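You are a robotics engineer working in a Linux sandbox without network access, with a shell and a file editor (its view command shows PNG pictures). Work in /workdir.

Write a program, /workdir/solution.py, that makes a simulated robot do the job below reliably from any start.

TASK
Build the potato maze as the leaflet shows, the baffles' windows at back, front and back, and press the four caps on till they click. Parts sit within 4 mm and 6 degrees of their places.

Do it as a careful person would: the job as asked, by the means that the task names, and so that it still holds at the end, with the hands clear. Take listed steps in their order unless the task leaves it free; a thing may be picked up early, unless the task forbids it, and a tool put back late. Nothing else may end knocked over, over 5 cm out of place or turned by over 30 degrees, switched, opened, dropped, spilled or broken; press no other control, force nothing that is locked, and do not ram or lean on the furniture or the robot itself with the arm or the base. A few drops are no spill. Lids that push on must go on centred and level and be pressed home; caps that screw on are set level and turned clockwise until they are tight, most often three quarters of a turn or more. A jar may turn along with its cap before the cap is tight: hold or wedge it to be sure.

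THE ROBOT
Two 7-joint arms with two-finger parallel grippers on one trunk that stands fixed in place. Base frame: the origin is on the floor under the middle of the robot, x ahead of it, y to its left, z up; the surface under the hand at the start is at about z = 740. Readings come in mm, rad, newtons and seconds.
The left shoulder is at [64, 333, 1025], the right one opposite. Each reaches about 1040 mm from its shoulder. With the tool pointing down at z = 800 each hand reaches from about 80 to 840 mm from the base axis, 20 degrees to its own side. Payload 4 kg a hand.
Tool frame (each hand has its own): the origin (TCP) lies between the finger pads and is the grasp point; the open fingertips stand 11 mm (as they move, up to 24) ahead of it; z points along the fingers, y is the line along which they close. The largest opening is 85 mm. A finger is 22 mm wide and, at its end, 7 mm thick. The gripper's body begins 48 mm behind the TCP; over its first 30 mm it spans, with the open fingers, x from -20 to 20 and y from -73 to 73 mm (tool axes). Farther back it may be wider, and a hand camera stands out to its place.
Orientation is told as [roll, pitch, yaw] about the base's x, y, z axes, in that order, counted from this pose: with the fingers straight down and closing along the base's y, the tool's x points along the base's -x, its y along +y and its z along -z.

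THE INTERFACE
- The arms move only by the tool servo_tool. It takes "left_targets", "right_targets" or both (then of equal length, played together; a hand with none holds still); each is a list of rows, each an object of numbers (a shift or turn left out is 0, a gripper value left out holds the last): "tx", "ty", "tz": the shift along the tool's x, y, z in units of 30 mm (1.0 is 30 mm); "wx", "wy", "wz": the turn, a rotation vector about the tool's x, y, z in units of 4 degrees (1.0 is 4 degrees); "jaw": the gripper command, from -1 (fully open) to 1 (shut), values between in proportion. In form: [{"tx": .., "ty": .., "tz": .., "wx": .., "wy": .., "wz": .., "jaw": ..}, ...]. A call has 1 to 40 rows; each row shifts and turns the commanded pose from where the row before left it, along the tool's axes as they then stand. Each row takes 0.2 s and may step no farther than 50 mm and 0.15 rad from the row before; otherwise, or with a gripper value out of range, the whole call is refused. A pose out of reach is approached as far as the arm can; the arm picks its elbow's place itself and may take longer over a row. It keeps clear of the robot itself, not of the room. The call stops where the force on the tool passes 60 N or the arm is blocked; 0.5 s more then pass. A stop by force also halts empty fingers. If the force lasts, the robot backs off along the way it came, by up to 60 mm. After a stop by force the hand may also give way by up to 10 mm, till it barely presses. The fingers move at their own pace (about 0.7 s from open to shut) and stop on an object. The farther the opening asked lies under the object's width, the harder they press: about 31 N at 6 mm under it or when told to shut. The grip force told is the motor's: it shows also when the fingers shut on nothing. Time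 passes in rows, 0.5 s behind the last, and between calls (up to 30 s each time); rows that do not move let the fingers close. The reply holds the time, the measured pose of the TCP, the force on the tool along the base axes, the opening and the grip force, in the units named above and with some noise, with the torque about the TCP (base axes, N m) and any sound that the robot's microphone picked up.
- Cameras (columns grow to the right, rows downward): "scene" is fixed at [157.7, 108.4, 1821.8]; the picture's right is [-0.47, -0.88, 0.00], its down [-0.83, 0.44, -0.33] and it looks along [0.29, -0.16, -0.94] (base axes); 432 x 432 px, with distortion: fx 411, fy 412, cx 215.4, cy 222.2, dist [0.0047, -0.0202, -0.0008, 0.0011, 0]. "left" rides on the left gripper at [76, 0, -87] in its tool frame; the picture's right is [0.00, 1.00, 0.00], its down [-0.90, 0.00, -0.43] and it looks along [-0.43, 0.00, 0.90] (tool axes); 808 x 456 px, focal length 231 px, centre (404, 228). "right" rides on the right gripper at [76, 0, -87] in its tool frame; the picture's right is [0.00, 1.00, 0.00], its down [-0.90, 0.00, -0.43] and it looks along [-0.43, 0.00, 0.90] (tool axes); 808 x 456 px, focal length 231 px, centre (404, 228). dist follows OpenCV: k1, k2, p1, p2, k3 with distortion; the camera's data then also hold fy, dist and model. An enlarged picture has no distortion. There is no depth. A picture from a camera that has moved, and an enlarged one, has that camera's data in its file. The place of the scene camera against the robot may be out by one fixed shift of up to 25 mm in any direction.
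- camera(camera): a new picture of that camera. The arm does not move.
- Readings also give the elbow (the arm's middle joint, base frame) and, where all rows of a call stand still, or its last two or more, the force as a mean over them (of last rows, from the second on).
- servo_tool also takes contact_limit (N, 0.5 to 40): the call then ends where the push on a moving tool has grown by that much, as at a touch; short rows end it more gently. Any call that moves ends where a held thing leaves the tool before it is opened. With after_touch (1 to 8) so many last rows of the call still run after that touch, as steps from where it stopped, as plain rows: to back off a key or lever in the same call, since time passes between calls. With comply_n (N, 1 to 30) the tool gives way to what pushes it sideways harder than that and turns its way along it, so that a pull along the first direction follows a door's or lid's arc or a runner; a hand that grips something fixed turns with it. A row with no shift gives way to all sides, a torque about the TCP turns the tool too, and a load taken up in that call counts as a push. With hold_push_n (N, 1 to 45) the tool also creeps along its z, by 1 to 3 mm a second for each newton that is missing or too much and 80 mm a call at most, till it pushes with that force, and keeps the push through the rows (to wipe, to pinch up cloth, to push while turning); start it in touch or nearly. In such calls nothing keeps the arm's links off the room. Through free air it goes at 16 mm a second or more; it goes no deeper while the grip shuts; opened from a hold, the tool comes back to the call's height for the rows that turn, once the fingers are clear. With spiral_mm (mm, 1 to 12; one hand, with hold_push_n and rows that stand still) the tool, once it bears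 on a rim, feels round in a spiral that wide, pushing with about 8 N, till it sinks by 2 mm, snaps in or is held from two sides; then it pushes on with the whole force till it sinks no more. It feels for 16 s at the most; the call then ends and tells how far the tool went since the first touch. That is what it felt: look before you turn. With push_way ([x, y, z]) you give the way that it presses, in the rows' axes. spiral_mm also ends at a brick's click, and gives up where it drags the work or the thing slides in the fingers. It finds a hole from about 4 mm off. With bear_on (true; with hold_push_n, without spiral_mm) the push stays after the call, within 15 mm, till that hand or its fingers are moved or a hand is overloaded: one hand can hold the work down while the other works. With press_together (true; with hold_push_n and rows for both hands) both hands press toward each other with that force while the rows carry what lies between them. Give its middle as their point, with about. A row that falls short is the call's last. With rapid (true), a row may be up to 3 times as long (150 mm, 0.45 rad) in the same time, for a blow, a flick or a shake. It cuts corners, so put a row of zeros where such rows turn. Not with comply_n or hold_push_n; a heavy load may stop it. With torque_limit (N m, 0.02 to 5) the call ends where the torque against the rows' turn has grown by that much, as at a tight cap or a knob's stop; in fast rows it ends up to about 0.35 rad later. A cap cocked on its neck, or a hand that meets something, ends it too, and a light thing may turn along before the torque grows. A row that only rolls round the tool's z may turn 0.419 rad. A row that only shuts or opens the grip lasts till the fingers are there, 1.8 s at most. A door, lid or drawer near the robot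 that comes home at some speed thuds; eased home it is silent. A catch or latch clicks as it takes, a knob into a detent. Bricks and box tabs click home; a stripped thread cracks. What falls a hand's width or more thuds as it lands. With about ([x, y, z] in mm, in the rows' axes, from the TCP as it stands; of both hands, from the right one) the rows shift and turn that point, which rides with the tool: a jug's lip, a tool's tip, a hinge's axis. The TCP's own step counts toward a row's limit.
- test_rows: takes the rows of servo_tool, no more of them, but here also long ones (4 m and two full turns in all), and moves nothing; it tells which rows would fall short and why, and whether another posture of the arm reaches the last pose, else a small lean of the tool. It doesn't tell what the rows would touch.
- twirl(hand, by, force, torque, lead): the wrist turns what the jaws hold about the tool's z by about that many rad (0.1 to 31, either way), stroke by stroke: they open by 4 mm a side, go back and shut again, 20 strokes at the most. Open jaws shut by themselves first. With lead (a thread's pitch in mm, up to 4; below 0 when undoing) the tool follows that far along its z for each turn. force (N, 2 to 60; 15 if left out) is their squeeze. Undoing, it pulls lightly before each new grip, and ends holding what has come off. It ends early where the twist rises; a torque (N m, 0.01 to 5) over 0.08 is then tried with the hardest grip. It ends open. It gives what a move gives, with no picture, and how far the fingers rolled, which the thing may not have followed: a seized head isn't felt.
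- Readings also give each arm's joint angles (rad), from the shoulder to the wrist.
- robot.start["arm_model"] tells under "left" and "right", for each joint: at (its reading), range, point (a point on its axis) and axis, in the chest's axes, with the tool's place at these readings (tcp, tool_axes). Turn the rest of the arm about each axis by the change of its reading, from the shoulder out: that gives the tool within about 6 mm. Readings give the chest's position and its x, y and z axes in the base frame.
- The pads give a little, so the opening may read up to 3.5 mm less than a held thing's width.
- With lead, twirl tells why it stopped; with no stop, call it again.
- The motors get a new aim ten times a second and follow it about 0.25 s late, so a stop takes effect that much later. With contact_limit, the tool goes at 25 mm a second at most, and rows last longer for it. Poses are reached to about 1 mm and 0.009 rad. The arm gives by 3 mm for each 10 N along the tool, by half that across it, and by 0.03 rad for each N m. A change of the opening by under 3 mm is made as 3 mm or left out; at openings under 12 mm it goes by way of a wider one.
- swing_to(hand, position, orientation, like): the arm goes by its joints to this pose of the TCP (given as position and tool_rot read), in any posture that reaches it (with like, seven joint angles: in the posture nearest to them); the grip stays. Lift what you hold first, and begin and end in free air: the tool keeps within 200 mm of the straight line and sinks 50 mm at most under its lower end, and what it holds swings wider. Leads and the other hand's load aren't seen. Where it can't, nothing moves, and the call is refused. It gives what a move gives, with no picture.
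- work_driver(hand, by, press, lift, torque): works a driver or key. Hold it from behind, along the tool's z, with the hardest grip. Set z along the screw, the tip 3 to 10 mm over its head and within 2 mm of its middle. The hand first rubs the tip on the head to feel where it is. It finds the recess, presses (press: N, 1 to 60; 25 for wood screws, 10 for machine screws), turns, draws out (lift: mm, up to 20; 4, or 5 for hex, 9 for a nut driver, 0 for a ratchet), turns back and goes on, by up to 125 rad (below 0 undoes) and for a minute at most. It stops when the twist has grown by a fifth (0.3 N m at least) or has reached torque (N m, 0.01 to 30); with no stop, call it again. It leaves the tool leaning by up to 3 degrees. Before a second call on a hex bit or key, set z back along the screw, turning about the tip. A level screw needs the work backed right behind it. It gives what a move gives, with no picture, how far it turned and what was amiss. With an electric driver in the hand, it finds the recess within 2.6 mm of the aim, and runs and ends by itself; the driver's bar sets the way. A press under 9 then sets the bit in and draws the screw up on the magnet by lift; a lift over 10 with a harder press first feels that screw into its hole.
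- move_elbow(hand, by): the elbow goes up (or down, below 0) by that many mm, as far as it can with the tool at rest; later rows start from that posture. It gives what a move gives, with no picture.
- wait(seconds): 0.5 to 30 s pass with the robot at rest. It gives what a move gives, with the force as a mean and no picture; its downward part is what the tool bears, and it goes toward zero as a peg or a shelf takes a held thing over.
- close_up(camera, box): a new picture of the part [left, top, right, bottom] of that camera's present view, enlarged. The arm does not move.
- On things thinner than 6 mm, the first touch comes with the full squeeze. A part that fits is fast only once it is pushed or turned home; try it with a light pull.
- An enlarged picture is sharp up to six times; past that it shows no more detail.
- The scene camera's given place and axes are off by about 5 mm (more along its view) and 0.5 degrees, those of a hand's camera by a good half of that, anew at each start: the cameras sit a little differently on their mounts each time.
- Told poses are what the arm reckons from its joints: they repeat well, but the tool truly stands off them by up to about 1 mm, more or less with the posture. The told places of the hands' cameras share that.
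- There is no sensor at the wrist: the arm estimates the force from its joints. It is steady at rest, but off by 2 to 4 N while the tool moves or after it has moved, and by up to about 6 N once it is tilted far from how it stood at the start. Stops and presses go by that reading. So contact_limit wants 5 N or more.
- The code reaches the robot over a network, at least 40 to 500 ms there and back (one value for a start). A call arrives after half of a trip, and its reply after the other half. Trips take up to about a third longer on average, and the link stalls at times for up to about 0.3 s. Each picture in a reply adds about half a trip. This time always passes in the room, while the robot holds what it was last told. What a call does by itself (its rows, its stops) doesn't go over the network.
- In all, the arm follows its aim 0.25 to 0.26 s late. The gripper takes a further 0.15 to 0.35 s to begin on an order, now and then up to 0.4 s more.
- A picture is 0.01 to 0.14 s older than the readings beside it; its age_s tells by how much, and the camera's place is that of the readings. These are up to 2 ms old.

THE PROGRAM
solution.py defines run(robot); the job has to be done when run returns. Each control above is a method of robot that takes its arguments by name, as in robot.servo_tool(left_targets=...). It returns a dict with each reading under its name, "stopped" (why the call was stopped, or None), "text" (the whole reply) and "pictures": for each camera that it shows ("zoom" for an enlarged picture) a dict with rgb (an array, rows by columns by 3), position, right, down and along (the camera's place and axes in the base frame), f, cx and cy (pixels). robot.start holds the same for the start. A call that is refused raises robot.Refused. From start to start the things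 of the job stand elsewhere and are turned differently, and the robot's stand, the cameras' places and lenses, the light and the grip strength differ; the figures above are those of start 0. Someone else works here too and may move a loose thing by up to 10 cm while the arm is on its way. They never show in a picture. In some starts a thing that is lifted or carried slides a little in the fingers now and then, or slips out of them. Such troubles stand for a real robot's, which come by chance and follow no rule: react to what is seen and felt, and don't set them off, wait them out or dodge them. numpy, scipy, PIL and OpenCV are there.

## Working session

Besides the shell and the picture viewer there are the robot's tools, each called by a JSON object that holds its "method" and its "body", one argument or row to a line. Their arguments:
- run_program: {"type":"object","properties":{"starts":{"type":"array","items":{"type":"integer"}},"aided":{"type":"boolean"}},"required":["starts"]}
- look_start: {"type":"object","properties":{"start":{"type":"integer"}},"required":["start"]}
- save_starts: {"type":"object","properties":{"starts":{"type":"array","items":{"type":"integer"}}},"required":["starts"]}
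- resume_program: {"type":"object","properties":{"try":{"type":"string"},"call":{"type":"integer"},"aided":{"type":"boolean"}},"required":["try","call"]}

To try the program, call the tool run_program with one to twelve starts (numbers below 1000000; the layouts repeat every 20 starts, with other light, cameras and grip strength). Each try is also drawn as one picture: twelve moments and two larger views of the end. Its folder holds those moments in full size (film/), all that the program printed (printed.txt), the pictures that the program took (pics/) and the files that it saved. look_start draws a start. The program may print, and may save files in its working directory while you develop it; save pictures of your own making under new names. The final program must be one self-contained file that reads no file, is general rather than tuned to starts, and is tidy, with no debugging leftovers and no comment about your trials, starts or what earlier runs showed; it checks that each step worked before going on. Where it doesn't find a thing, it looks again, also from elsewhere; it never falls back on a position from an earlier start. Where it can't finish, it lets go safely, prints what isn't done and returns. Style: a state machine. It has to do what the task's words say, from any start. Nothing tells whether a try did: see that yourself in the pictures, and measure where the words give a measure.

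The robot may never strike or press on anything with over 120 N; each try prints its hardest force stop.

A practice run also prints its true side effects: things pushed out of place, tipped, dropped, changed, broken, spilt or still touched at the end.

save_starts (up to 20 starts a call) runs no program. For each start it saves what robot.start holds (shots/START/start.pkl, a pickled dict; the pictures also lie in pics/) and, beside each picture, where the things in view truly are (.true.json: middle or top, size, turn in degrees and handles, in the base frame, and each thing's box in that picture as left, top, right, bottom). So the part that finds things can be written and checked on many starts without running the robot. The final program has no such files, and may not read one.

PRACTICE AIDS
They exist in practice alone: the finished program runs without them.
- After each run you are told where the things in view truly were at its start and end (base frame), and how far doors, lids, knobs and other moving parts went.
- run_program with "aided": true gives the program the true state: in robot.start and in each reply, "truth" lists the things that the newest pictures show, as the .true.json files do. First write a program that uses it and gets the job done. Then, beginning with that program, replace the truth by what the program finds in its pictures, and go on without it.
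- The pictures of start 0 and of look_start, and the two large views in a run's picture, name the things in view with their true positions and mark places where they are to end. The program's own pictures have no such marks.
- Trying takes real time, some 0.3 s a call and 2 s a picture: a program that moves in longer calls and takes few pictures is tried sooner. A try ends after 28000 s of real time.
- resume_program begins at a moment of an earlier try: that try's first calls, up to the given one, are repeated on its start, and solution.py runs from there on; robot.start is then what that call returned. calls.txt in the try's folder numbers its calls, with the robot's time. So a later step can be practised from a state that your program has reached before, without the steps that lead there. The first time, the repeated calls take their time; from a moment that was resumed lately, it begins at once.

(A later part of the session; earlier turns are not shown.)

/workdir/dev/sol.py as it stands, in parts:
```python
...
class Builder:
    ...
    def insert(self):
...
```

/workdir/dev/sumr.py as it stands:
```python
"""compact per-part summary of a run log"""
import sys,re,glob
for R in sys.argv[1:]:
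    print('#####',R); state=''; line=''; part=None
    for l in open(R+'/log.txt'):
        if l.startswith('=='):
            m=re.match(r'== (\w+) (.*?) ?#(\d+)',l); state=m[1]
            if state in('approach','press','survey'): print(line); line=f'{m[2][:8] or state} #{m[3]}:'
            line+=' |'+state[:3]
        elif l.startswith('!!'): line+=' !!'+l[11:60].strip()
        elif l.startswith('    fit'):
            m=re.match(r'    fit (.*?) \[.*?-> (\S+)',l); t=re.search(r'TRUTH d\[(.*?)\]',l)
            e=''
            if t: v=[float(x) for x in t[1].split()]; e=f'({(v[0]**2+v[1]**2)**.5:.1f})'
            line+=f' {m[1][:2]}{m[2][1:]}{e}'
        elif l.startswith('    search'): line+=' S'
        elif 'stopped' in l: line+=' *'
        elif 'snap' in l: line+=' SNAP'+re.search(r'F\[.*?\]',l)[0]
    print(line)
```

{"method": "run_program", "body": {
  "starts": [20,21,22,23,24,25,26,28],
  "aided": true
}}

```text
start 20: the program ran to its end; ended at 764 s after 414 calls; force stops 0; side effects: none; picture: runs/015_start20/film.png
truly, at the start (base frame, mm): maze base middle [420.0, -50.0, 752.0], turned -162.0 degrees; window wall middle [348.0, 235.0, 791.0], turned -78.0 degrees; black baffle middle [387.0, 244.0, 798.0], turned -78.0 degrees; black baffle middle [426.0, 252.0, 798.0], turned -78.0 degrees; black baffle middle [466.0, 260.0, 798.0], turned -78.0 degrees; short wall middle [505.0, 269.0, 791.0], turned -78.0 degrees; clear pane middle [544.0, 277.0, 791.0], turned -78.0 degrees; long wall middle [583.0, 285.0, 791.0], turned -78.0 degrees; corner post middle [459.0, -303.0, 811.0], turned -97.0 degrees; corner post middle [453.0, -356.0, 811.0], turned -97.0 degrees; corner post middle [447.0, -410.0, 811.0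], turned -97.0 degrees; corner post middle [440.0, -464.0, 811.0], turned -97.0 degrees; clay pot middle [380.0, -290.0, 762.0], turned -97.0 degrees; seed potato middle [372.0, -362.0, 772.0], turned -97.0 degrees; maze lid middle [559.0, -396.0, 757.0], turned -97.0 degrees; post cap middle [392.0, -422.0, 752.0], turned 83.0 degrees
truly, at the end (base frame, mm): maze base middle [420.0, -50.0, 752.0], turned -162.0 degrees; window wall middle [321.0, -82.0, 809.0], turned -72.0 degrees; black baffle middle [438.0, -45.0, 801.0], turned -72.0 degrees; black baffle middle [401.0, -56.0, 801.0], turned 108.0 degrees; black baffle middle [360.0, -70.0, 801.0], turned -72.0 degrees; short wall middle [521.0, -19.0, 808.0], turned -72.0 degrees; clear pane middle [406.0, -2.0, 809.0], turned 17.0 degrees; long wall middle [437.0, -98.0, 809.0], turned 18.0 degrees; corner post middle [505.0, 29.0, 809.0], turned -162.0 degrees; corner post middle [305.0, -34.0, 809.0], turned -162.0 degrees; corner post middle [336.0, -130.0, 809.0], turned 18.0 degrees; clay pot middle [477.0, -31.0, 776.0], turned -74.0 degrees; seed potato middle [478.0, -31.0, 812.0], turned -95.0 degrees; maze lid middle [421.0, -50.0, 868.0], turned 18.0 degrees; post cap middle [536.0, -66.0, 869.0], turned 161.0 degrees; post cap middle [337.0, -129.0, 869.0], turned 146.0 degrees
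[#386 insert] Setback: the right hand did not get where it should: it fell short.
[#389 align] Setback: the right hand did not get where it should: it fell short.
[#392 align] Setback: the right hand did not get where it should: it fell short.
[#395 align] Setback: the right hand did not get where it should: it fell short.
[#402 insert] Setback: the right hand did not get where it should: it fell short.
[#405 align] Setback: the right hand did not get where it should: it fell short.
[#408 align] Setback: the right hand did not get where it should: it fell short.
Not done: the cap 3 is not in its place.
Not done: the cap 4 is not in its place.
Not done: cap 1 has not clicked.
Not done: cap 2 has not clicked.
calls 414 clock 764 real 852

start 21: the program ran to its end; ended at 1090 s after 536 calls; force stops 0; side effects: none; picture: runs/015_start21/film.png
truly, at the start (base frame, mm): maze base middle [609.0, 85.0, 752.0], turned -89.0 degrees; window wall middle [459.0, 388.0, 791.0], turned -84.0 degrees; black baffle middle [499.0, 393.0, 798.0], turned -84.0 degrees; black baffle middle [539.0, 397.0, 798.0], turned -84.0 degrees; black baffle middle [578.0, 402.0, 798.0], turned -84.0 degrees; short wall middle [618.0, 406.0, 791.0], turned -84.0 degrees; clear pane middle [658.0, 411.0, 791.0], turned -84.0 degrees; long wall middle [698.0, 415.0, 791.0], turned -84.0 degrees; corner post middle [530.0, -214.0, 811.0], turned -82.0 degrees; corner post middle [537.0, -268.0, 811.0], turned -82.0 degrees; corner post middle [544.0, -321.0, 811.0], turned -82.0 degrees; corner post middle [552.0, -375.0, 811.0], turned -82.0 degrees; clay pot middle [450.0, -221.0, 762.0], turned -82.0 degrees; seed potato middle [460.0, -293.0, 772.0], turned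 -82.0 degrees; maze lid middle [650.0, -280.0, 757.0], turned -82.0 degrees; post cap middle [494.0, -346.0, 752.0], turned 98.0 degrees
truly, at the end (base frame, mm): maze base middle [610.0, 85.0, 752.0], turned -89.0 degrees; window wall middle [612.0, -20.0, 808.0], turned -179.0 degrees; black baffle middle [610.0, 106.0, 801.0], turned 1.0 degrees; black baffle middle [610.0, 59.0, 801.0], turned -179.0 degrees; black baffle middle [611.0, 21.0, 801.0], turned 1.0 degrees; short wall middle [609.0, 190.0, 808.0], turned -179.0 degrees; clear pane middle [560.0, 84.0, 809.0], turned 91.0 degrees; long wall middle [660.0, 86.0, 809.0], turned 91.0 degrees; corner post middle [558.0, 189.0, 809.0], turned -89.0 degrees; corner post middle [562.0, -21.0, 809.0], turned 91.0 degrees; corner post middle [662.0, -19.0, 809.0], turned 1.0 degrees; corner post middle [658.0, 190.0, 809.0], turned -89.0 degrees; clay pot middle [609.0, 145.0, 776.0], turned -111.0 degrees; seed potato middle [609.0, 145.0, 812.0], turned -126.0 degrees; maze lid middle [609.0, 85.0, 868.0], turned -89.0 degrees; post cap middle [658.0, 190.0, 868.0], turned 159.0 degrees
[#371 take] Setback: the cap 3 has gone from under the hand.
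[#380 recover] Setback: the cap 3 is nowhere to be seen.
[#388 recover] Setback: the cap 3 is nowhere to be seen.
[#396 recover] Setback: the cap 3 is nowhere to be seen.
[#472 press] Setback: cap 2 has not clicked.
[#489 press] Setback: cap 2 has not clicked.
The potato maze is built.
calls 536 clock 1090 real 1299

start 22: the program ran to its end; ended at 874 s after 499 calls; force stops 0; side effects: none; picture: runs/015_start22/film.png
truly, at the start (base frame, mm): maze base middle [486.0, 36.0, 752.0], turned -32.0 degrees; window wall middle [353.0, 292.0, 791.0], turned -72.0 degrees; black baffle middle [390.0, 305.0, 798.0], turned -72.0 degrees; black baffle middle [428.0, 317.0, 798.0], turned -72.0 degrees; black baffle middle [466.0, 330.0, 798.0], turned -72.0 degrees; short wall middle [504.0, 342.0, 791.0], turned -72.0 degrees; clear pane middle [542.0, 355.0, 791.0], turned -72.0 degrees; long wall middle [580.0, 368.0, 791.0], turned -72.0 degrees; corner post middle [424.0, -193.0, 811.0], turned -94.0 degrees; corner post middle [420.0, -246.0, 811.0], turned -94.0 degrees; corner post middle [416.0, -300.0, 811.0], turned -94.0 degrees; corner post middle [411.0, -354.0, 811.0], turned -94.0 degrees; clay pot middle [345.0, -182.0, 762.0], turned -94.0 degrees; seed potato middle [339.0, -255.0, 772.0], turned -94.0 degrees; maze lid middle [527.0, -282.0, 757.0], turned -94.0 degrees; post cap middle [361.0, -314.0, 752.0], turned 86.0 degrees
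truly, at the end (base frame, mm): maze base middle [486.0, 36.0, 752.0], turned -32.0 degrees; window wall middle [576.0, -19.0, 808.0], turned -121.0 degrees; black baffle middle [468.0, 47.0, 801.0], turned 58.0 degrees; black baffle middle [508.0, 22.0, 801.0], turned -122.0 degrees; black baffle middle [538.0, 4.0, 801.0], turned 58.0 degrees; short wall middle [397.0, 91.0, 808.0], turned -121.0 degrees; clear pane middle [461.0, -7.0, 809.0], turned -31.0 degrees; long wall middle [513.0, 78.0, 809.0], turned -31.0 degrees; corner post middle [423.0, 133.0, 809.0], turned 149.0 degrees; corner post middle [602.0, 23.0, 809.0], turned -31.0 degrees; corner post middle [549.0, -62.0, 809.0], turned -121.0 degrees; corner post middle [370.0, 48.0, 809.0], turned -32.0 degrees; clay pot middle [435.0, 67.0, 776.0], turned -126.0 degrees; seed potato middle [434.0, 67.0, 812.0], turned -171.0 degrees; maze lid middle [486.0, 35.0, 868.0], turned -32.0 degrees; post cap middle [423.0, 133.0, 868.0], turned 39.0 degrees
[#273 insert] Setback: the long wall has not gone into its seat.
[#304 insert] Setback: the clear pane has not gone into its seat.
[#314 insert] Setback: the clear pane has not gone into its seat.
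[#324 insert] Setback: the clear pane has not gone into its seat.
The potato maze is built.
calls 499 clock 874 real 1077

start 23: the program ran to its end; ended at 319 s after 168 calls; force stops 0; side effects: none; picture: runs/015_start23/film.png
truly, at the start (base frame, mm): maze base middle [456.0, 10.0, 752.0], turned 110.0 degrees; window wall middle [422.0, 354.0, 791.0], turned -86.0 degrees; black baffle middle [461.0, 357.0, 798.0], turned -86.0 degrees; black baffle middle [501.0, 359.0, 798.0], turned -86.0 degrees; black baffle middle [541.0, 362.0, 798.0], turned -86.0 degrees; short wall middle [581.0, 365.0, 791.0], turned -86.0 degrees; clear pane middle [621.0, 367.0, 791.0], turned -86.0 degrees; long wall middle [661.0, 370.0, 791.0], turned -86.0 degrees; corner post middle [493.0, -237.0, 811.0], turned -84.0 degrees; corner post middle [499.0, -291.0, 811.0], turned -84.0 degrees; corner post middle [505.0, -344.0, 811.0], turned -84.0 degrees; corner post middle [511.0, -398.0, 811.0], turned -84.0 degrees; clay pot middle [413.0, -241.0, 762.0], turned -84.0 degrees; seed potato middle [421.0, -314.0, 772.0], turned -84.0 degrees; maze lid middle [611.0, -306.0, 757.0], turned -84.0 degrees; post cap middle [454.0, -368.0, 752.0], turned 96.0 degrees
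truly, at the end (base frame, mm): maze base middle [456.0, 10.0, 752.0], turned 110.0 degrees; window wall middle [422.0, 354.0, 791.0], turned -86.0 degrees; black baffle middle [464.0, -9.0, 801.0], turned -160.0 degrees; black baffle middle [491.0, 184.0, 755.0], turned -96.0 degrees; black baffle middle [541.0, 362.0, 798.0], turned -86.0 degrees; short wall middle [581.0, 365.0, 791.0], turned -86.0 degrees; clear pane middle [621.0, 367.0, 791.0], turned -86.0 degrees; long wall middle [661.0, 370.0, 791.0], turned -86.0 degrees; corner post middle [493.0, -237.0, 811.0], turned -84.0 degrees; corner post middle [499.0, -291.0, 811.0], turned -84.0 degrees; corner post middle [505.0, -344.0, 811.0], turned -84.0 degrees; corner post middle [511.0, -398.0, 811.0], turned -84.0 degrees; clay pot middle [478.0, -46.0, 776.0], turned -64.0 degrees; seed potato middle [478.0, -46.0, 812.0], turned -94.0 degrees; maze lid middle [611.0, -306.0, 757.0], turned -84.0 degrees; post cap middle [454.0, -368.0, 752.0], turned 96.0 degrees
[#20 calibrate] Setback: the right camera's views of the lid do not agree.
[#30 calibrate] Setback: the right camera's views of the lid do not agree.
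[#40 calibrate] Setback: the right camera's views of the lid do not agree.
[#50 calibrate] Setback: the right camera's views of the lid do not agree.
[#103 approach] Setback: the right hand did not get where it should: stopped in row 14 (right hand): the arm was blocked; the commanded pose is now the measured one.
[#143 align] Setback: the left hand did not get where it should: stopped in row 16 (left hand): the held thing left the tool; the commanded pose is now the measured one.
[#147 approach] Setback: the baffle 2 is not where it was.
[#151 approach] Setback: the baffle 2 is not where it was.
[#155 approach] Setback: the baffle 2 is not where it was.
[#159 approach] Setback: the baffle 2 is not where it was.
[#163 approach] Setback: the baffle 2 is not where it was.
[#167 approach] Setback: the baffle 2 is not where it was.
Not done: the baffle 2 is not in its place.
Not done: the baffle 3 is not in its place.
Not done: the post 1 is not in its place.
Not done: the post 2 is not in its place.
Not done: the post 3 is not in its place.
Not done: the post 4 is not in its place.
Not done: the window wall is not in its place.
Not done: the short wall is not in its place.
Not done: the long wall is not in its place.
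Not done: the clear pane is not in its place.
Not done: the lid is not in its place.
Not done: the cap 1 is not in its place.
Not done: the cap 2 is not in its place.
Not done: the cap 3 is not in its place.
Not done: the cap 4 is not in its place.
calls 168 clock 319 real 290

start 24: the program ran to its end; ended at 1091 s after 555 calls; force stops 0; side effects: none; picture: runs/015_start24/film.png
truly, at the start (base frame, mm): maze base middle [535.0, 107.0, 752.0], turned 8.0 degrees; window wall middle [407.0, 358.0, 791.0], turned -97.0 degrees; black baffle middle [447.0, 353.0, 798.0], turned -97.0 degrees; black baffle middle [487.0, 348.0, 798.0], turned -97.0 degrees; black baffle middle [526.0, 343.0, 798.0], turned -97.0 degrees; short wall middle [566.0, 338.0, 791.0], turned -97.0 degrees; clear pane middle [606.0, 334.0, 791.0], turned -97.0 degrees; long wall middle [646.0, 329.0, 791.0], turned -97.0 degrees; corner post middle [496.0, -150.0, 811.0], turned -81.0 degrees; corner post middle [505.0, -203.0, 811.0], turned -81.0 degrees; corner post middle [513.0, -256.0, 811.0], turned -81.0 degrees; corner post middle [522.0, -310.0, 811.0], turned -81.0 degrees; clay pot middle [416.0, -159.0, 762.0], turned -81.0 degrees; seed potato middle [428.0, -231.0, 772.0], turned -81.0 degrees; maze lid middle [617.0, -212.0, 757.0], turned -81.0 degrees; post cap middle [464.0, -283.0, 752.0], turned 99.0 degrees
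truly, at the end (base frame, mm): maze base middle [535.0, 107.0, 752.0], turned 8.0 degrees; window wall middle [639.0, 120.0, 808.0], turned 98.0 degrees; black baffle middle [514.0, 104.0, 801.0], turned 98.0 degrees; black baffle middle [561.0, 110.0, 801.0], turned -82.0 degrees; black baffle middle [597.0, 115.0, 801.0], turned 98.0 degrees; short wall middle [431.0, 92.0, 809.0], turned 98.0 degrees; clear pane middle [543.0, 57.0, 809.0], turned -172.0 degrees; long wall middle [530.0, 156.0, 809.0], turned -172.0 degrees; corner post middle [424.0, 142.0, 809.0], turned -172.0 degrees; corner post middle [633.0, 171.0, 809.0], turned -82.0 degrees; corner post middle [646.0, 71.0, 809.0], turned -172.0 degrees; corner post middle [438.0, 43.0, 809.0], turned -82.0 degrees; clay pot middle [475.0, 99.0, 776.0], turned -117.0 degrees; seed potato middle [476.0, 99.0, 812.0], turned -133.0 degrees; maze lid middle [534.0, 107.0, 868.0], turned 8.0 degrees; post cap middle [423.0, 142.0, 868.0], turned 65.0 degrees
[#454 press] Setback: cap 3 has not clicked.
[#471 press] Setback: cap 3 has not clicked.
[#487 press] Setback: cap 3 has not clicked.
[#504 press] Setback: cap 3 has not clicked.
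[#520 press] Setback: cap 3 has not clicked.
[#537 press] Setback: cap 3 has not clicked.
[#554 press] Setback: cap 3 has not clicked.
Not done: cap 3 has not clicked.
Not done: cap 4 has not clicked.
calls 555 clock 1091 real 1393

start 25: the program ran to its end; ended at 134 s after 72 calls; force stops 0; side effects: none; picture: runs/015_start25/film.png
truly, at the start (base frame, mm): maze base middle [416.0, 31.0, 752.0], turned 48.0 degrees; window wall middle [328.0, 365.0, 791.0], turned -88.0 degrees; black baffle middle [368.0, 367.0, 798.0], turned -88.0 degrees; black baffle middle [408.0, 369.0, 798.0], turned -88.0 degrees; black baffle middle [448.0, 371.0, 798.0], turned -88.0 degrees; short wall middle [488.0, 372.0, 791.0], turned -88.0 degrees; clear pane middle [528.0, 374.0, 791.0], turned -88.0 degrees; long wall middle [568.0, 376.0, 791.0], turned -88.0 degrees; corner post middle [425.0, -215.0, 811.0], turned -96.0 degrees; corner post middle [419.0, -268.0, 811.0], turned -96.0 degrees; corner post middle [414.0, -322.0, 811.0], turned -96.0 degrees; corner post middle [408.0, -376.0, 811.0], turned -96.0 degrees; clay pot middle [346.0, -202.0, 762.0], turned -96.0 degrees; seed potato middle [338.0, -275.0, 772.0], turned -96.0 degrees; maze lid middle [526.0, -306.0, 757.0], turned -96.0 degrees; post cap middle [359.0, -334.0, 752.0], turned 84.0 degrees
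truly, at the end (base frame, mm): maze base middle [416.0, 31.0, 752.0], turned 48.0 degrees; window wall middle [328.0, 365.0, 791.0], turned -88.0 degrees; black baffle middle [368.0, 367.0, 798.0], turned -88.0 degrees; black baffle middle [408.0, 369.0, 798.0], turned -88.0 degrees; black baffle middle [448.0, 371.0, 798.0], turned -88.0 degrees; short wall middle [488.0, 372.0, 791.0], turned -88.0 degrees; clear pane middle [528.0, 374.0, 791.0], turned -88.0 degrees; long wall middle [568.0, 376.0, 791.0], turned -88.0 degrees; corner post middle [425.0, -215.0, 811.0], turned -96.0 degrees; corner post middle [419.0, -268.0, 811.0], turned -96.0 degrees; corner post middle [414.0, -322.0, 811.0], turned -96.0 degrees; corner post middle [408.0, -376.0, 811.0], turned -96.0 degrees; clay pot middle [346.0, -202.0, 762.0], turned -96.0 degrees; seed potato middle [338.0, -275.0, 772.0], turned -96.0 degrees; maze lid middle [526.0, -306.0, 757.0], turned -96.0 degrees; post cap middle [359.0, -334.0, 752.0], turned 84.0 degrees
[#11 calibrate] Setback: the left camera's views of the base do not agree.
[#21 calibrate] Setback: the left camera's views of the base do not agree.
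[#31 calibrate] Setback: the left camera's views of the base do not agree.
[#41 calibrate] Setback: the left camera's views of the base do not agree.
[#51 calibrate] Setback: the left camera's views of the base do not agree.
[#61 calibrate] Setback: the left camera's views of the base do not agree.
[#71 calibrate] Setback: the left camera's views of the base do not agree.
Not done: the pot is not in its place.
Not done: the potato is not in its place.
Not done: the baffle 1 is not in its place.
Not done: the baffle 2 is not in its place.
Not done: the baffle 3 is not in its place.
Not done: the post 1 is not in its place.
Not done: the post 2 is not in its place.
Not done: the post 3 is not in its place.
Not done: the post 4 is not in its place.
Not done: the window wall is not in its place.
Not done: the short wall is not in its place.
Not done: the long wall is not in its place.
Not done: the clear pane is not in its place.
Not done: the lid is not in its place.
Not done: the cap 1 is not in its place.
Not done: the cap 2 is not in its place.
Not done: the cap 3 is not in its place.
Not done: the cap 4 is not in its place.
calls 72 clock 134 real 123

start 26: the program ran to its end; ended at 890 s after 480 calls; force stops 0; side effects: none; picture: runs/015_start26/film.png
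truly, at the start (base frame, mm): maze base middle [428.0, 20.0, 752.0], turned 153.0 degrees; window wall middle [389.0, 364.0, 791.0], turned -70.0 degrees; black baffle middle [426.0, 378.0, 798.0], turned -70.0 degrees; black baffle middle [464.0, 391.0, 798.0], turned -70.0 degrees; black baffle middle [502.0, 405.0, 798.0], turned -70.0 degrees; short wall middle [540.0, 418.0, 791.0], turned -70.0 degrees; clear pane middle [577.0, 432.0, 791.0], turned -70.0 degrees; long wall middle [615.0, 445.0, 791.0], turned -70.0 degrees; corner post middle [444.0, -245.0, 811.0], turned -80.0 degrees; corner post middle [453.0, -298.0, 811.0], turned -80.0 degrees; corner post middle [463.0, -351.0, 811.0], turned -80.0 degrees; corner post middle [472.0, -404.0, 811.0], turned -80.0 degrees; clay pot middle [365.0, -255.0, 762.0], turned -80.0 degrees; seed potato middle [377.0, -327.0, 772.0], turned -80.0 degrees; maze lid middle [566.0, -305.0, 757.0], turned -80.0 degrees; post cap middle [414.0, -378.0, 752.0], turned 100.0 degrees
truly, at the end (base frame, mm): maze base middle [428.0, 20.0, 752.0], turned 153.0 degrees; window wall middle [334.0, 67.0, 809.0], turned -118.0 degrees; black baffle middle [445.0, 10.0, 801.0], turned -117.0 degrees; black baffle middle [408.0, 30.0, 801.0], turned 63.0 degrees; black baffle middle [372.0, 47.0, 801.0], turned -117.0 degrees; short wall middle [522.0, -28.0, 808.0], turned -118.0 degrees; clear pane middle [452.0, 64.0, 809.0], turned -27.0 degrees; long wall middle [406.0, -26.0, 809.0], turned -27.0 degrees; corner post middle [499.0, -73.0, 809.0], turned -117.0 degrees; corner post middle [311.0, 23.0, 809.0], turned -27.0 degrees; corner post middle [358.0, 112.0, 809.0], turned -27.0 degrees; corner post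 middle [544.0, 16.0, 809.0], turned -27.0 degrees; clay pot middle [483.0, -8.0, 776.0], turned -62.0 degrees; seed potato middle [482.0, -6.0, 812.0], turned 73.0 degrees; maze lid middle [427.0, 19.0, 868.0], turned -27.0 degrees; post cap middle [311.0, 23.0, 868.0], turned 72.0 degrees
[#350 insert] Setback: the cap 1 has not gone into its seat.
The potato maze is built.
calls 480 clock 889 real 1054

start 28: the program ran to its end; ended at 652 s after 377 calls; force stops 0; side effects: none; picture: runs/015_start28/film.png
truly, at the start (base frame, mm): maze base middle [496.0, 55.0, 752.0], turned -4.0 degrees; window wall middle [463.0, 296.0, 791.0], turned -78.0 degrees; black baffle middle [502.0, 304.0, 798.0], turned -78.0 degrees; black baffle middle [541.0, 313.0, 798.0], turned -78.0 degrees; black baffle middle [580.0, 321.0, 798.0], turned -78.0 degrees; short wall middle [619.0, 329.0, 791.0], turned -78.0 degrees; clear pane middle [658.0, 337.0, 791.0], turned -78.0 degrees; long wall middle [698.0, 345.0, 791.0], turned -78.0 degrees; corner post middle [531.0, -165.0, 811.0], turned -88.0 degrees; corner post middle [533.0, -219.0, 811.0], turned -88.0 degrees; corner post middle [535.0, -273.0, 811.0], turned -88.0 degrees; corner post middle [537.0, -327.0, 811.0], turned -88.0 degrees; clay pot middle [451.0, -164.0, 762.0], turned -88.0 degrees; seed potato middle [454.0, -237.0, 772.0], turned -88.0 degrees; maze lid middle [644.0, -242.0, 757.0], turned -88.0 degrees; post cap middle [483.0, -293.0, 752.0], turned 92.0 degrees
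truly, at the end (base frame, mm): maze base middle [496.0, 55.0, 752.0], turned -4.0 degrees; window wall middle [601.0, 47.0, 809.0], turned -93.0 degrees; black baffle middle [481.0, 56.0, 801.0], turned 86.0 degrees; black baffle middle [522.0, 54.0, 801.0], turned -94.0 degrees; black baffle middle [557.0, 51.0, 801.0], turned 86.0 degrees; short wall middle [392.0, 62.0, 808.0], turned -94.0 degrees; clear pane middle [657.0, 337.0, 791.0], turned -78.0 degrees; long wall middle [501.0, 105.0, 809.0], turned -4.0 degrees; corner post middle [395.0, 112.0, 809.0], turned 176.0 degrees; corner post middle [604.0, 98.0, 809.0], turned 176.0 degrees; corner post middle [599.0, -2.0, 809.0], turned -94.0 degrees; corner post middle [388.0, 12.0, 809.0], turned -95.0 degrees; clay pot middle [435.0, 59.0, 776.0], turned -108.0 degrees; seed potato middle [435.0, 59.0, 812.0], turned -138.0 degrees; maze lid middle [644.0, -242.0, 757.0], turned -88.0 degrees; post cap middle [483.0, -293.0, 752.0], turned 92.0 degrees
[#278 insert] Setback: the long wall has not gone into its seat.
[#310 insert] Setback: the clear pane has not gone into its seat.
[#320 insert] Setback: the clear pane has not gone into its seat.
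[#330 insert] Setback: the clear pane has not gone into its seat.
[#340 insert] Setback: the clear pane has not gone into its seat.
[#350 insert] Setback: the clear pane has not gone into its seat.
[#360 insert] Setback: the clear pane has not gone into its seat.
[#370 insert] Setback: the clear pane has not gone into its seat.
Not done: the clear pane is not in its place.
Not done: the lid is not in its place.
Not done: the cap 1 is not in its place.
Not done: the cap 2 is not in its place.
Not done: the cap 3 is not in its place.
Not done: the cap 4 is not in its place.
calls 377 clock 652 real 824
```

```bash
cd /workdir
python3 dev/slides.py runs/015_* | grep -v " pot \| cap "; echo; sed -n '/== insert cap 3/,$p' runs/015_start20/log.txt | cut -c1-170 | head -12; echo; grep -n "fit base\|fit lid" runs/015_start25/log.txt | grep "\[.*,.*,.*\] s" | head -4 | cut -c1-220;  grep -n "fit lid" runs/015_start23/log.txt | grep "\[.*,.*,.*\] s" | cut -c1-220; echo; grep -B3 -A3 "#103 \|#143 " runs/015_start23/log.txt | cut -c1-190
```

```text
015_start21 window wall 225 -> 228 dx dy dz dtilt dyaw [-1.  -0.1  2.   0.   0.1]
015_start21 window wall 228 -> 231 dx dy dz dtilt dyaw [ 0.8 -0.2 -1.6  0.   0. ]
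015_start22 post 1 137 -> 140 dx dy dz dtilt dyaw [-0.9  0.7 -1.9  0.   0.4]
015_start22 window wall 222 -> 225 dx dy dz dtilt dyaw [ 0.6 -0.7 -7.1  0.  -0.5]
015_start22 long wall 266 -> 269 dx dy dz dtilt dyaw [-0.7 -0.2 -4.   0.   0.1]
015_start22 long wall 269 -> 276 dx dy dz dtilt dyaw [ 0.5 -0.  -6.6  1.  -0.1]
015_start28 baffle 3 116 -> 119 dx dy dz dtilt dyaw [ -1.2   0.5 -13.    0.   -0.3]
015_start28 clear pane 300 -> 303 dx dy dz dtilt dyaw [-0.1 -0.3 -4.8  0.  -0.2]
015_start28 clear pane 356 -> 363 dx dy dz dtilt dyaw [-0.4 -0.2 -3.2  0.   0. ]

== insert cap 3 #383 t720 real802
  #384 t721 r 1r  p[283.4 -47.3 920.6] F[-0.7  0.5 -0.3] w19.5 q[ 3.06 -0.74  1.64  2.01  0.81  1.19 -1.46] ey-342  
  #385 t722 r 2r  p[290.1 -45.9 921.1] F[-1.2  0.2 -1.2] w19.5 q[ 3.06 -0.79  1.61  2.    0.85  1.24 -1.48] ey-343  
  #386 t723 r 2r  p[292.1 -45.4 920.9] F[-1.5  0.1 -0.8] w19.5 q[ 3.06 -0.78  1.63  1.99  0.84  1.23 -1.46] ey-342  
!! SETBACK the right hand did not get where it should: it fell short
== recover cap 3 #386 t723 real805
== align cap 3 #386 t723 real805
  #387 t724 r 1r  p[290.4 -44.9 921.3] F[-1.7  0.8 -0.3] w19.5 q[ 3.06 -0.75  1.65  1.99  0.82  1.2  -1.44] ey-341  
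  #388 t725 r 1r  p[289.4 -44.8 921.3] F[-1.2  0.8 -0.8] w19.5 q[ 3.06 -0.75  1.64  2.    0.83  1.2  -1.46] ey-341  
  #389 t726 r 1r  p[288.3 -45.1 921.2] F[-0.7  0.2 -0.4] w19.5 q[ 3.06 -0.75  1.64  2.    0.82  1.2  -1.46] ey-341  
!! SETBACK the right hand did not get where it should: it fell short
== recover cap 3 #389 t726 real808

30:    fit base [3, 5, 7, 9] s3.0 -> 0.44 d[-0.94 -2.92  0.  ][ 0.    0.   -0.11] TRUTH d[-6.1 -1.3  0. ] dyaw 0.2 tilt 0 [ 0.09  1.01 -0.49 -2.55 -2.31  0.94]
31:    fit base [3, 5, 7, 9] s1.0 -> 0.44 d[-0.01 -0.08  0.  ][ 0.    0.   -0.01] TRUTH d[-6.1 -1.3  0. ] dyaw 0.2 tilt 0 [ 0.13  1.04 -0.59 -2.7  -2.47  1.04]
46:    fit base [13, 15, 17, 19] s3.0 -> 0.51 d[-2.3   1.49  0.  ][0.   0.   0.21] TRUTH d[3.4 1.3 0. ] dyaw 0.2 tilt 0 [-2.34  1.98 -0.77 -1.52 -1.66  0.47]
47:    fit base [13, 15, 17, 19] s1.0 -> 0.51 d[-0.06  0.03  0.  ][0.   0.   0.01] TRUTH d[3.4 1.3 0. ] dyaw 0.3 tilt 0 [-2.36  2.06 -0.81 -1.57 -1.63  0.58]
31:    fit lid [12, 14, 16, 18] s3.0 -> 0.58 d[0.37 0.35 0.  ][ 0.    0.   -0.92] TRUTH d[-0.1 14.4  0.5] dyaw -0.1 tilt 0 [ 0.23 -1.93  2.04  2.89 -2.17 -0.24]
32:    fit lid [12, 14, 16, 18] s1.0 -> 0.58 d[-0.01  0.01  0.  ][ 0.    0.   -0.02] TRUTH d[-0.1 14.4  0.5] dyaw -0.1 tilt 0 [ 0.29 -1.94  2.12  3.03 -2.41 -0.19]
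43:    fit lid [22, 24, 26, 28] s3.0 -> 0.60 d[ 3.43 -0.62  0.  ][ 0.    0.   -0.08] TRUTH d[-0.2 14.2  1.8] dyaw -0.2 tilt 0 [ 0.06 -1.19  1.14  3.13 -2.68  0.83]
44:    fit lid [22, 24, 26, 28] s1.0 -> 0.61 d[ 0.04 -0.    0.  ][ 0.    0.   -0.01] TRUTH d[-0.2 14.2  1.8] dyaw -0.2 tilt 0 [ 0.11 -1.16  1.17  3.28 -2.92  0.97]
55:    fit lid [32, 34, 36, 38] s3.0 -> 0.61 d[ 3.73 -0.9   0.  ][0.   0.   0.06] TRUTH d[-0.3 14.2  1.4] dyaw -0.1 tilt 0 [ 0.04 -1.79  1.08  1.66 -1.59 -0.75]
56:    fit lid [32, 34, 36, 38] s1.0 -> 0.61 d[ 0.04 -0.01  0.  ][-0.  0. -0.] TRUTH d[-0.3 14.2  1.4] dyaw -0.1 tilt 0 [ 0.07 -1.8   1.08  1.69 -1.72 -0.78]
67:    fit lid [42, 44, 46, 48] s3.0 -> 0.64 d[-2.95 -0.98  0.  ][0.  0.  0.1] TRUTH d[0.7 7.2 2. ] dyaw -0.0 tilt 0 [-0.18 -1.02  1.15  4.43 -1.37 -1.2 ]
68:    fit lid [42, 44, 46, 48] s1.0 -> 0.64 d[-0.06 -0.    0.  ][0.   0.   0.01] TRUTH d[0.7 7.1 2. ] dyaw -0.0 tilt 0 [-0.15 -0.97  1.24  4.68 -1.4  -1.34]
79:    fit lid [52, 54, 56, 58] s3.0 -> 0.98 d[-2.58 -0.63  0.  ][0.   0.   0.17] TRUTH d[ 1.4 -0.8  0.3] dyaw 0.0 tilt 0 [-0.37 -1.78  2.44  3.57 -0.03 -2.46]
80:    fit lid [52, 54, 56, 58] s1.0 -> 0.98 d[-0.02 -0.01  0.  ][-0.    0.    0.01] TRUTH d[ 1.4 -0.8  0.3] dyaw 0.0 tilt 0 [-0.37 -1.77  2.5   3.76  0.04 -2.69]

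    fit potato [102] s1.5 -> 0.62 d[0.53 0.48 0.  ][ 0.  0. -0.] TRUTH d[ 1.  -1.2 -0.6] dyaw 0.0 tilt 0 
== approach baffle 1 #102 t183 real172
    plan left lean 0 twist 90 spare 313
  #103 t187 r 15r  p[ 306.7 -482.8 1009.8] F[-0.9  0.6  1.2] w50.7 q[ 1.58 -1.01  0.99  2.    0.81  1.77 -0.53] ey-684 stopped in row 14 (right hand): the arm was blocked; the com 
!! SETBACK the right hand did not get where it should: stopped in row 14 (right hand): the arm was blocked; the commanded pose is now the measured one
== recover baffle 1 #103 t187 real174
  #104 t188 r 2r  p[ 281.4 -552.3 1024.9] F[-1.6  0.9  2.1] w50.7 q[ 1.36 -0.97  1.05  1.91  0.82  1.77 -0.37] ey-668  
  #105 t191 l 14r  p[ 487.6  293.6 1001.7] F[1.  0.2 0.3] w85.1 q[ 0.85  0.51  1.19  1.64 -0.49  1.33 -1.06] ey178  
    fit rack [106] s1.5 -> 0.78 d[ 1.07 -0.05  0.16][ 0.    0.   -0.05]  
--
    fit baffle 2 [141] s1.5 -> 0.93 d[ 0.01 -0.1  -0.07][-0.01 -0.07 -0.01] TRUTH d[-0.5 -0.6  0.1] dyaw -0.2 tilt 0 
  #142 t245 l 12r  p[503.3 359.3 988. ] F[ 1.   0.  -1.1] w4.1 q[ 0.24  0.39  0.44  1.6  -0.18  1.2   1.75] ey298  
== align baffle 2 #142 t245 real244
  #143 t249 l 17r  p[436.4  16.5 987. ] F[-0.3  1.2 -1.4] w0.0 q[ 1.15  0.54  0.75  1.44 -0.37  1.3  -0.64] ey131 stopped in row 16 (left hand): the held thing left the tool; ['heard: thud']
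!! SETBACK the left hand did not get where it should: stopped in row 16 (left hand): the held thing left the tool; the commanded pose is now the measured one
== recover baffle 2 #143 t249 real247
  #144 t252 l 12r  p[ 485.7  292.4 1000. ] F[ 0.8 -0.4 -1.2] w0.0 q[ 0.83  0.48  1.12  1.64 -0.44  1.3  -1.11] ey189  
    fit rack [145] s1.5 -> 0.96 d[0.21 0.29 0.2 ][0.   0.   0.04]  
== approach baffle 2 #145 t252 real250
```

View /workdir/runs/015_start23/film.png

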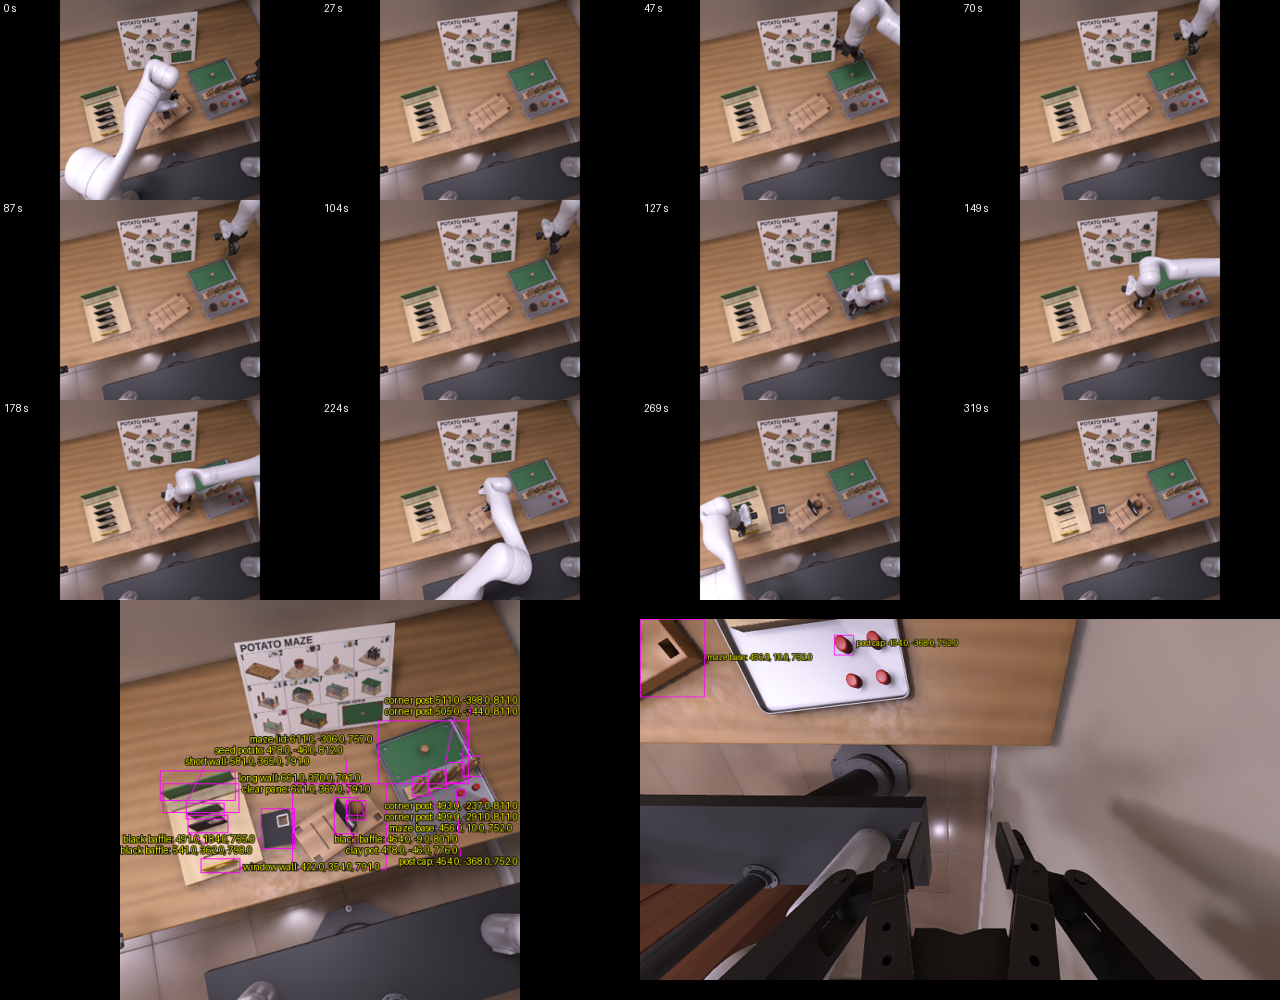

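```bash
cd /workdir && python3 dev/sumr.py runs/015_start28 | grep -A1 "^long" | cut -c1-700; echo; python3 dev/sumr.py runs/015_start22 | grep -A1 "^long" | cut -c1-600; echo; sed -n '/== insert clear pane/,/== recover/p' runs/015_start28/log.txt | sed 's/ q\[.*ey/ ey/' | cut -c1-150 | head -14; echo; sed -n '/== insert clear pane/,/== recover/p' runs/015_start22/log.txt | sed 's/ q\[.*ey/ ey/' | cut -c1-150 | head -14;  sed -n '/== insert long wall/,/== recover/p' runs/015_start28/log.txt | sed 's/ q\[.*ey/ ey/' | cut -c1-150 | head -14
```

```text
long wal #259: |app ra.99 lo.98(0.9) |tak lo.98(0.9) lo.97(1.1) lo.93(0.4) |ali ba.82(0.7) po.91(1.3) po.80(1.7) |ins lo.96(1.1) ba.86(0.7) * * !!the long wall has not gone into its seat |rec |ali ba.80(1.3) po.89(0.5) po.88(0.8) |ins lo.98(1.1) ba.84(1.0) * |let |ins ba.83(1.0) lo.99(0.5)
clear pa #291: |app ra.97 cl.78(0.4) |tak cl.89(0.4) cl.77(0.3) cl.73(4.3) |ali ba.82(1.3) po.90(1.6) po.88(1.1) |ins cl.88(4.5) ba.82(0.8) * * !!the clear pane has not gone into its seat |rec |ali ba.85(1.1) po.84(0.9) po.89(0.5) |ins cl.89(4.0) ba.82(0.8) * * !!the clear pane has not gone into its seat |rec |ali ba.80(0.8) po.87(1.0) po.90(0.3) |ins cl.88(4.4) ba.90(0.9) * * !!the clear pane has not gone into its seat |rec |ali ba.79(0.9) po.86(0.7) po.87(0.4) |ins cl.89(4.1) ba.86(0.8) * * !!the clear pane has not gone into its seat |rec |ali ba.86(0.8) po.87(0.8) po.91(0.4) |ins cl.88(3.9) ba.87(0.7) * * !!the clear pane has not gone into its seat |rec |ali ba.86(0.7) po.86(0.6) po.90(0.

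long wal #255: |app ra.91 lo.00(1.2) |tak lo.99(1.0) lo.96(0.9) lo.88(0.7) |ali ba.77(1.3) po.83(0.9) po.81(2.8) |ins lo.92(0.9) ba.73(0.8) * * !!the long wall has not gone into its seat |rec |ali ba.80(1.2) po.83(2.0) po.85(2.7) |ins lo.95(0.7) ba.77(0.8) * * |let |ins ba.80(0.7) lo.00(0.7)
clear pa #286: |app ra.89 cl.47(3.1) |tak cl.85(1.1) cl.76(1.2) cl.86(3.2) |ali ba.81(0.7) po.80(2.1) po.78(0.7) |ins cl.89(2.8) ba.72(0.4) * * !!the clear pane has not gone into its seat |rec |ali ba.80(0.4) po.80(1.8) po.75(0.4) |ins cl.88(3.0) ba.76(0.4) * * !!the clear pane has not gone into its seat |rec |ali ba.79(0.6) po.79(2.1) po.82(0.8) |ins cl.88(2.7) ba.75(0.4) * * !!the clear pane has not gone into its seat |rec |ali ba.79(0.7) po.82(2.4) po.77(0.9) |ins cl.87(2.6) ba.75(0.4) * * |let |ins ba.76(0.7) cl.84(1.2)

== insert clear pane #303 t512 real567
  #304 t515 l 6r  p[499.1   4.7 978.1] F[-0.6 -0.8 -0.7] w4.0 ey163  
  #305 t516 l 1r {'contact_limit': 9} p[498.7   3.7 952.6] F[0.5 0.  0.6] w4.0 ey158  
    fit clear pane [306] s0.5 -> 0.88 d[-0.    0.27 -0.55][-0.01  0.01 -0.03] TRUTH d[-4.5  0.3  3.2] dyaw -0.3 tilt 0 
    fit base [306] s0.5 -> 0.82 d[-0.02  0.46  0.01][0.   0.   0.07] TRUTH d[-0.6 -0.6 -0.1] dyaw -0.1 tilt 0 
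  #307 t518 l 1r {'contact_limit': 8} p[499.1   4.  944.2] F[ 0.4 -1.   1.3] w4.0 ey156  
  #308 t522 l 27r {'contact_limit': 7} p[497.6   3.9 875.6] F[-2.1  0.8  3.4] w4.0 ey138 stopped in row 20 (left hand): the force on the tool changed 
  #309 t524 l 11r {'contact_limit': 10} p[497.6   3.8 875.6] F[-2.7  0.6  1.7] w4.0 ey138 stopped in row 4 (left hand): the force on the tool changed 
  #310 t526 l 11r  p[499.5   3.9 944.1] F[ 0.   0.2 -2.3] w4.0 ey156  
!! SETBACK the clear pane has not gone into its seat
== recover clear pane #310 t526 real597
== insert clear pane #313 t530 real603
  #314 t532 l 6r  p[498.4   4.3 977.5] F[ 0.8  2.2 -1.9] w4.0 ey162  
  #315 t534 l 1r {'contact_limit': 9} p[498.4   5.  952.2] F[ 0.2  0.1 -0.5] w4.0 ey158  

== insert clear pane #297 t523 real569
  #298 t526 l 6r  p[464.8  -9.  976.2] F[ 0.  -0.5 -0.2] w4.0 ey125  
  #299 t527 l 1r {'contact_limit': 9} p[464.8  -9.3 951.2] F[ 0.9 -0.9 -0.2] w4.0 ey116  
    fit clear pane [300] s0.5 -> 0.89 d[0.   0.24 0.05][-0.01  0.02  0.04] TRUTH d[-2.   1.9  0.2] dyaw 0.1 tilt 0 
    fit base [300] s0.5 -> 0.72 d[-0.17 -0.29 -0.  ][0. 0. 0.] TRUTH d[0.3 0.2 0. ] dyaw 0.7 tilt 0 
  #301 t529 l 1r {'contact_limit': 8} p[463.9  -9.6 941.7] F[ 0.3 -0.8 -0.5] w4.0 ey113  
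  #302 t533 l 26r {'contact_limit': 7} p[464.   -8.8 876.1] F[-0.5 -0.1  1. ] w4.0 ey97 stopped in row 19 (left hand): the force on the tool changed 
  #303 t535 l 11r {'contact_limit': 10} p[464.   -8.9 876.1] F[-0.8 -0.2  0.9] w4.0 ey98 stopped in row 4 (left hand): the force on the tool changed  
  #304 t538 l 11r  p[464.8  -8.8 942.2] F[-1.  -0.1 -1. ] w4.0 ey118  
!! SETBACK the clear pane has not gone into its seat
== recover clear pane #304 t538 real600
== insert clear pane #307 t541 real607
  #308 t544 l 6r  p[463.4  -9.9 976.4] F[-0.2 -0.3 -1.2] w4.0 ey125  
  #309 t545 l 1r {'contact_limit': 9} p[464.4  -9.3 951.2] F[-0.5 -0.5 -1. ] w4.0 ey119  
== insert long wall #271 t460 real496
  #272 t462 l 6r  p[502.6 103.9 978.4] F[-0.5 -1.1 -0.1] w4.0 ey209  
  #273 t463 l 1r {'contact_limit': 9} p[502.7 103.5 952.7] F[-0.2  0.5  1.7] w4.0 ey204  
    fit long wall [274] s0.5 -> 0.96 d[0.11 0.23 0.7 ][-0.01  0.01 -0.17] TRUTH d[-1.1 -0.   0.3] dyaw -0.2 tilt 0 
    fit base [274] s0.5 -> 0.86 d[-0.12  0.28 -0.  ][0.   0.   0.04] TRUTH d[-0.7 -0.1 -0.1] dyaw -0.2 tilt 0 
  #275 t465 l 1r {'contact_limit': 8} p[502.9 102.9 942.7] F[ 0.1 -0.7  1.4] w4.0 ey201  
  #276 t469 l 26r {'contact_limit': 7} p[503.3 103.2 875.4] F[-0.7  1.1  1.6] w4.0 ey184 stopped in row 20 (left hand): the force on the tool changed 
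  #277 t470 l 11r {'contact_limit': 10} p[503.1 103.3 875.4] F[ 0.2 -0.1  1.1] w4.0 ey184 stopped in row 4 (left hand): the force on the tool changed 
  #278 t473 l 11r  p[502.8 103.7 942.3] F[-0.1  0.2 -1.4] w4.0 ey201  
!! SETBACK the long wall has not gone into its seat
== recover long wall #278 t473 real521
== insert long wall #281 t477 real525
  #282 t480 l 6r  p[503.  105.6 976.7] F[-0.8  1.7 -0.9] w4.0 ey208  
  #283 t481 l 1r {'contact_limit': 9} p[502.6 105.  951.7] F[ 0.2  0.3 -0.2] w4.0 ey203  
```

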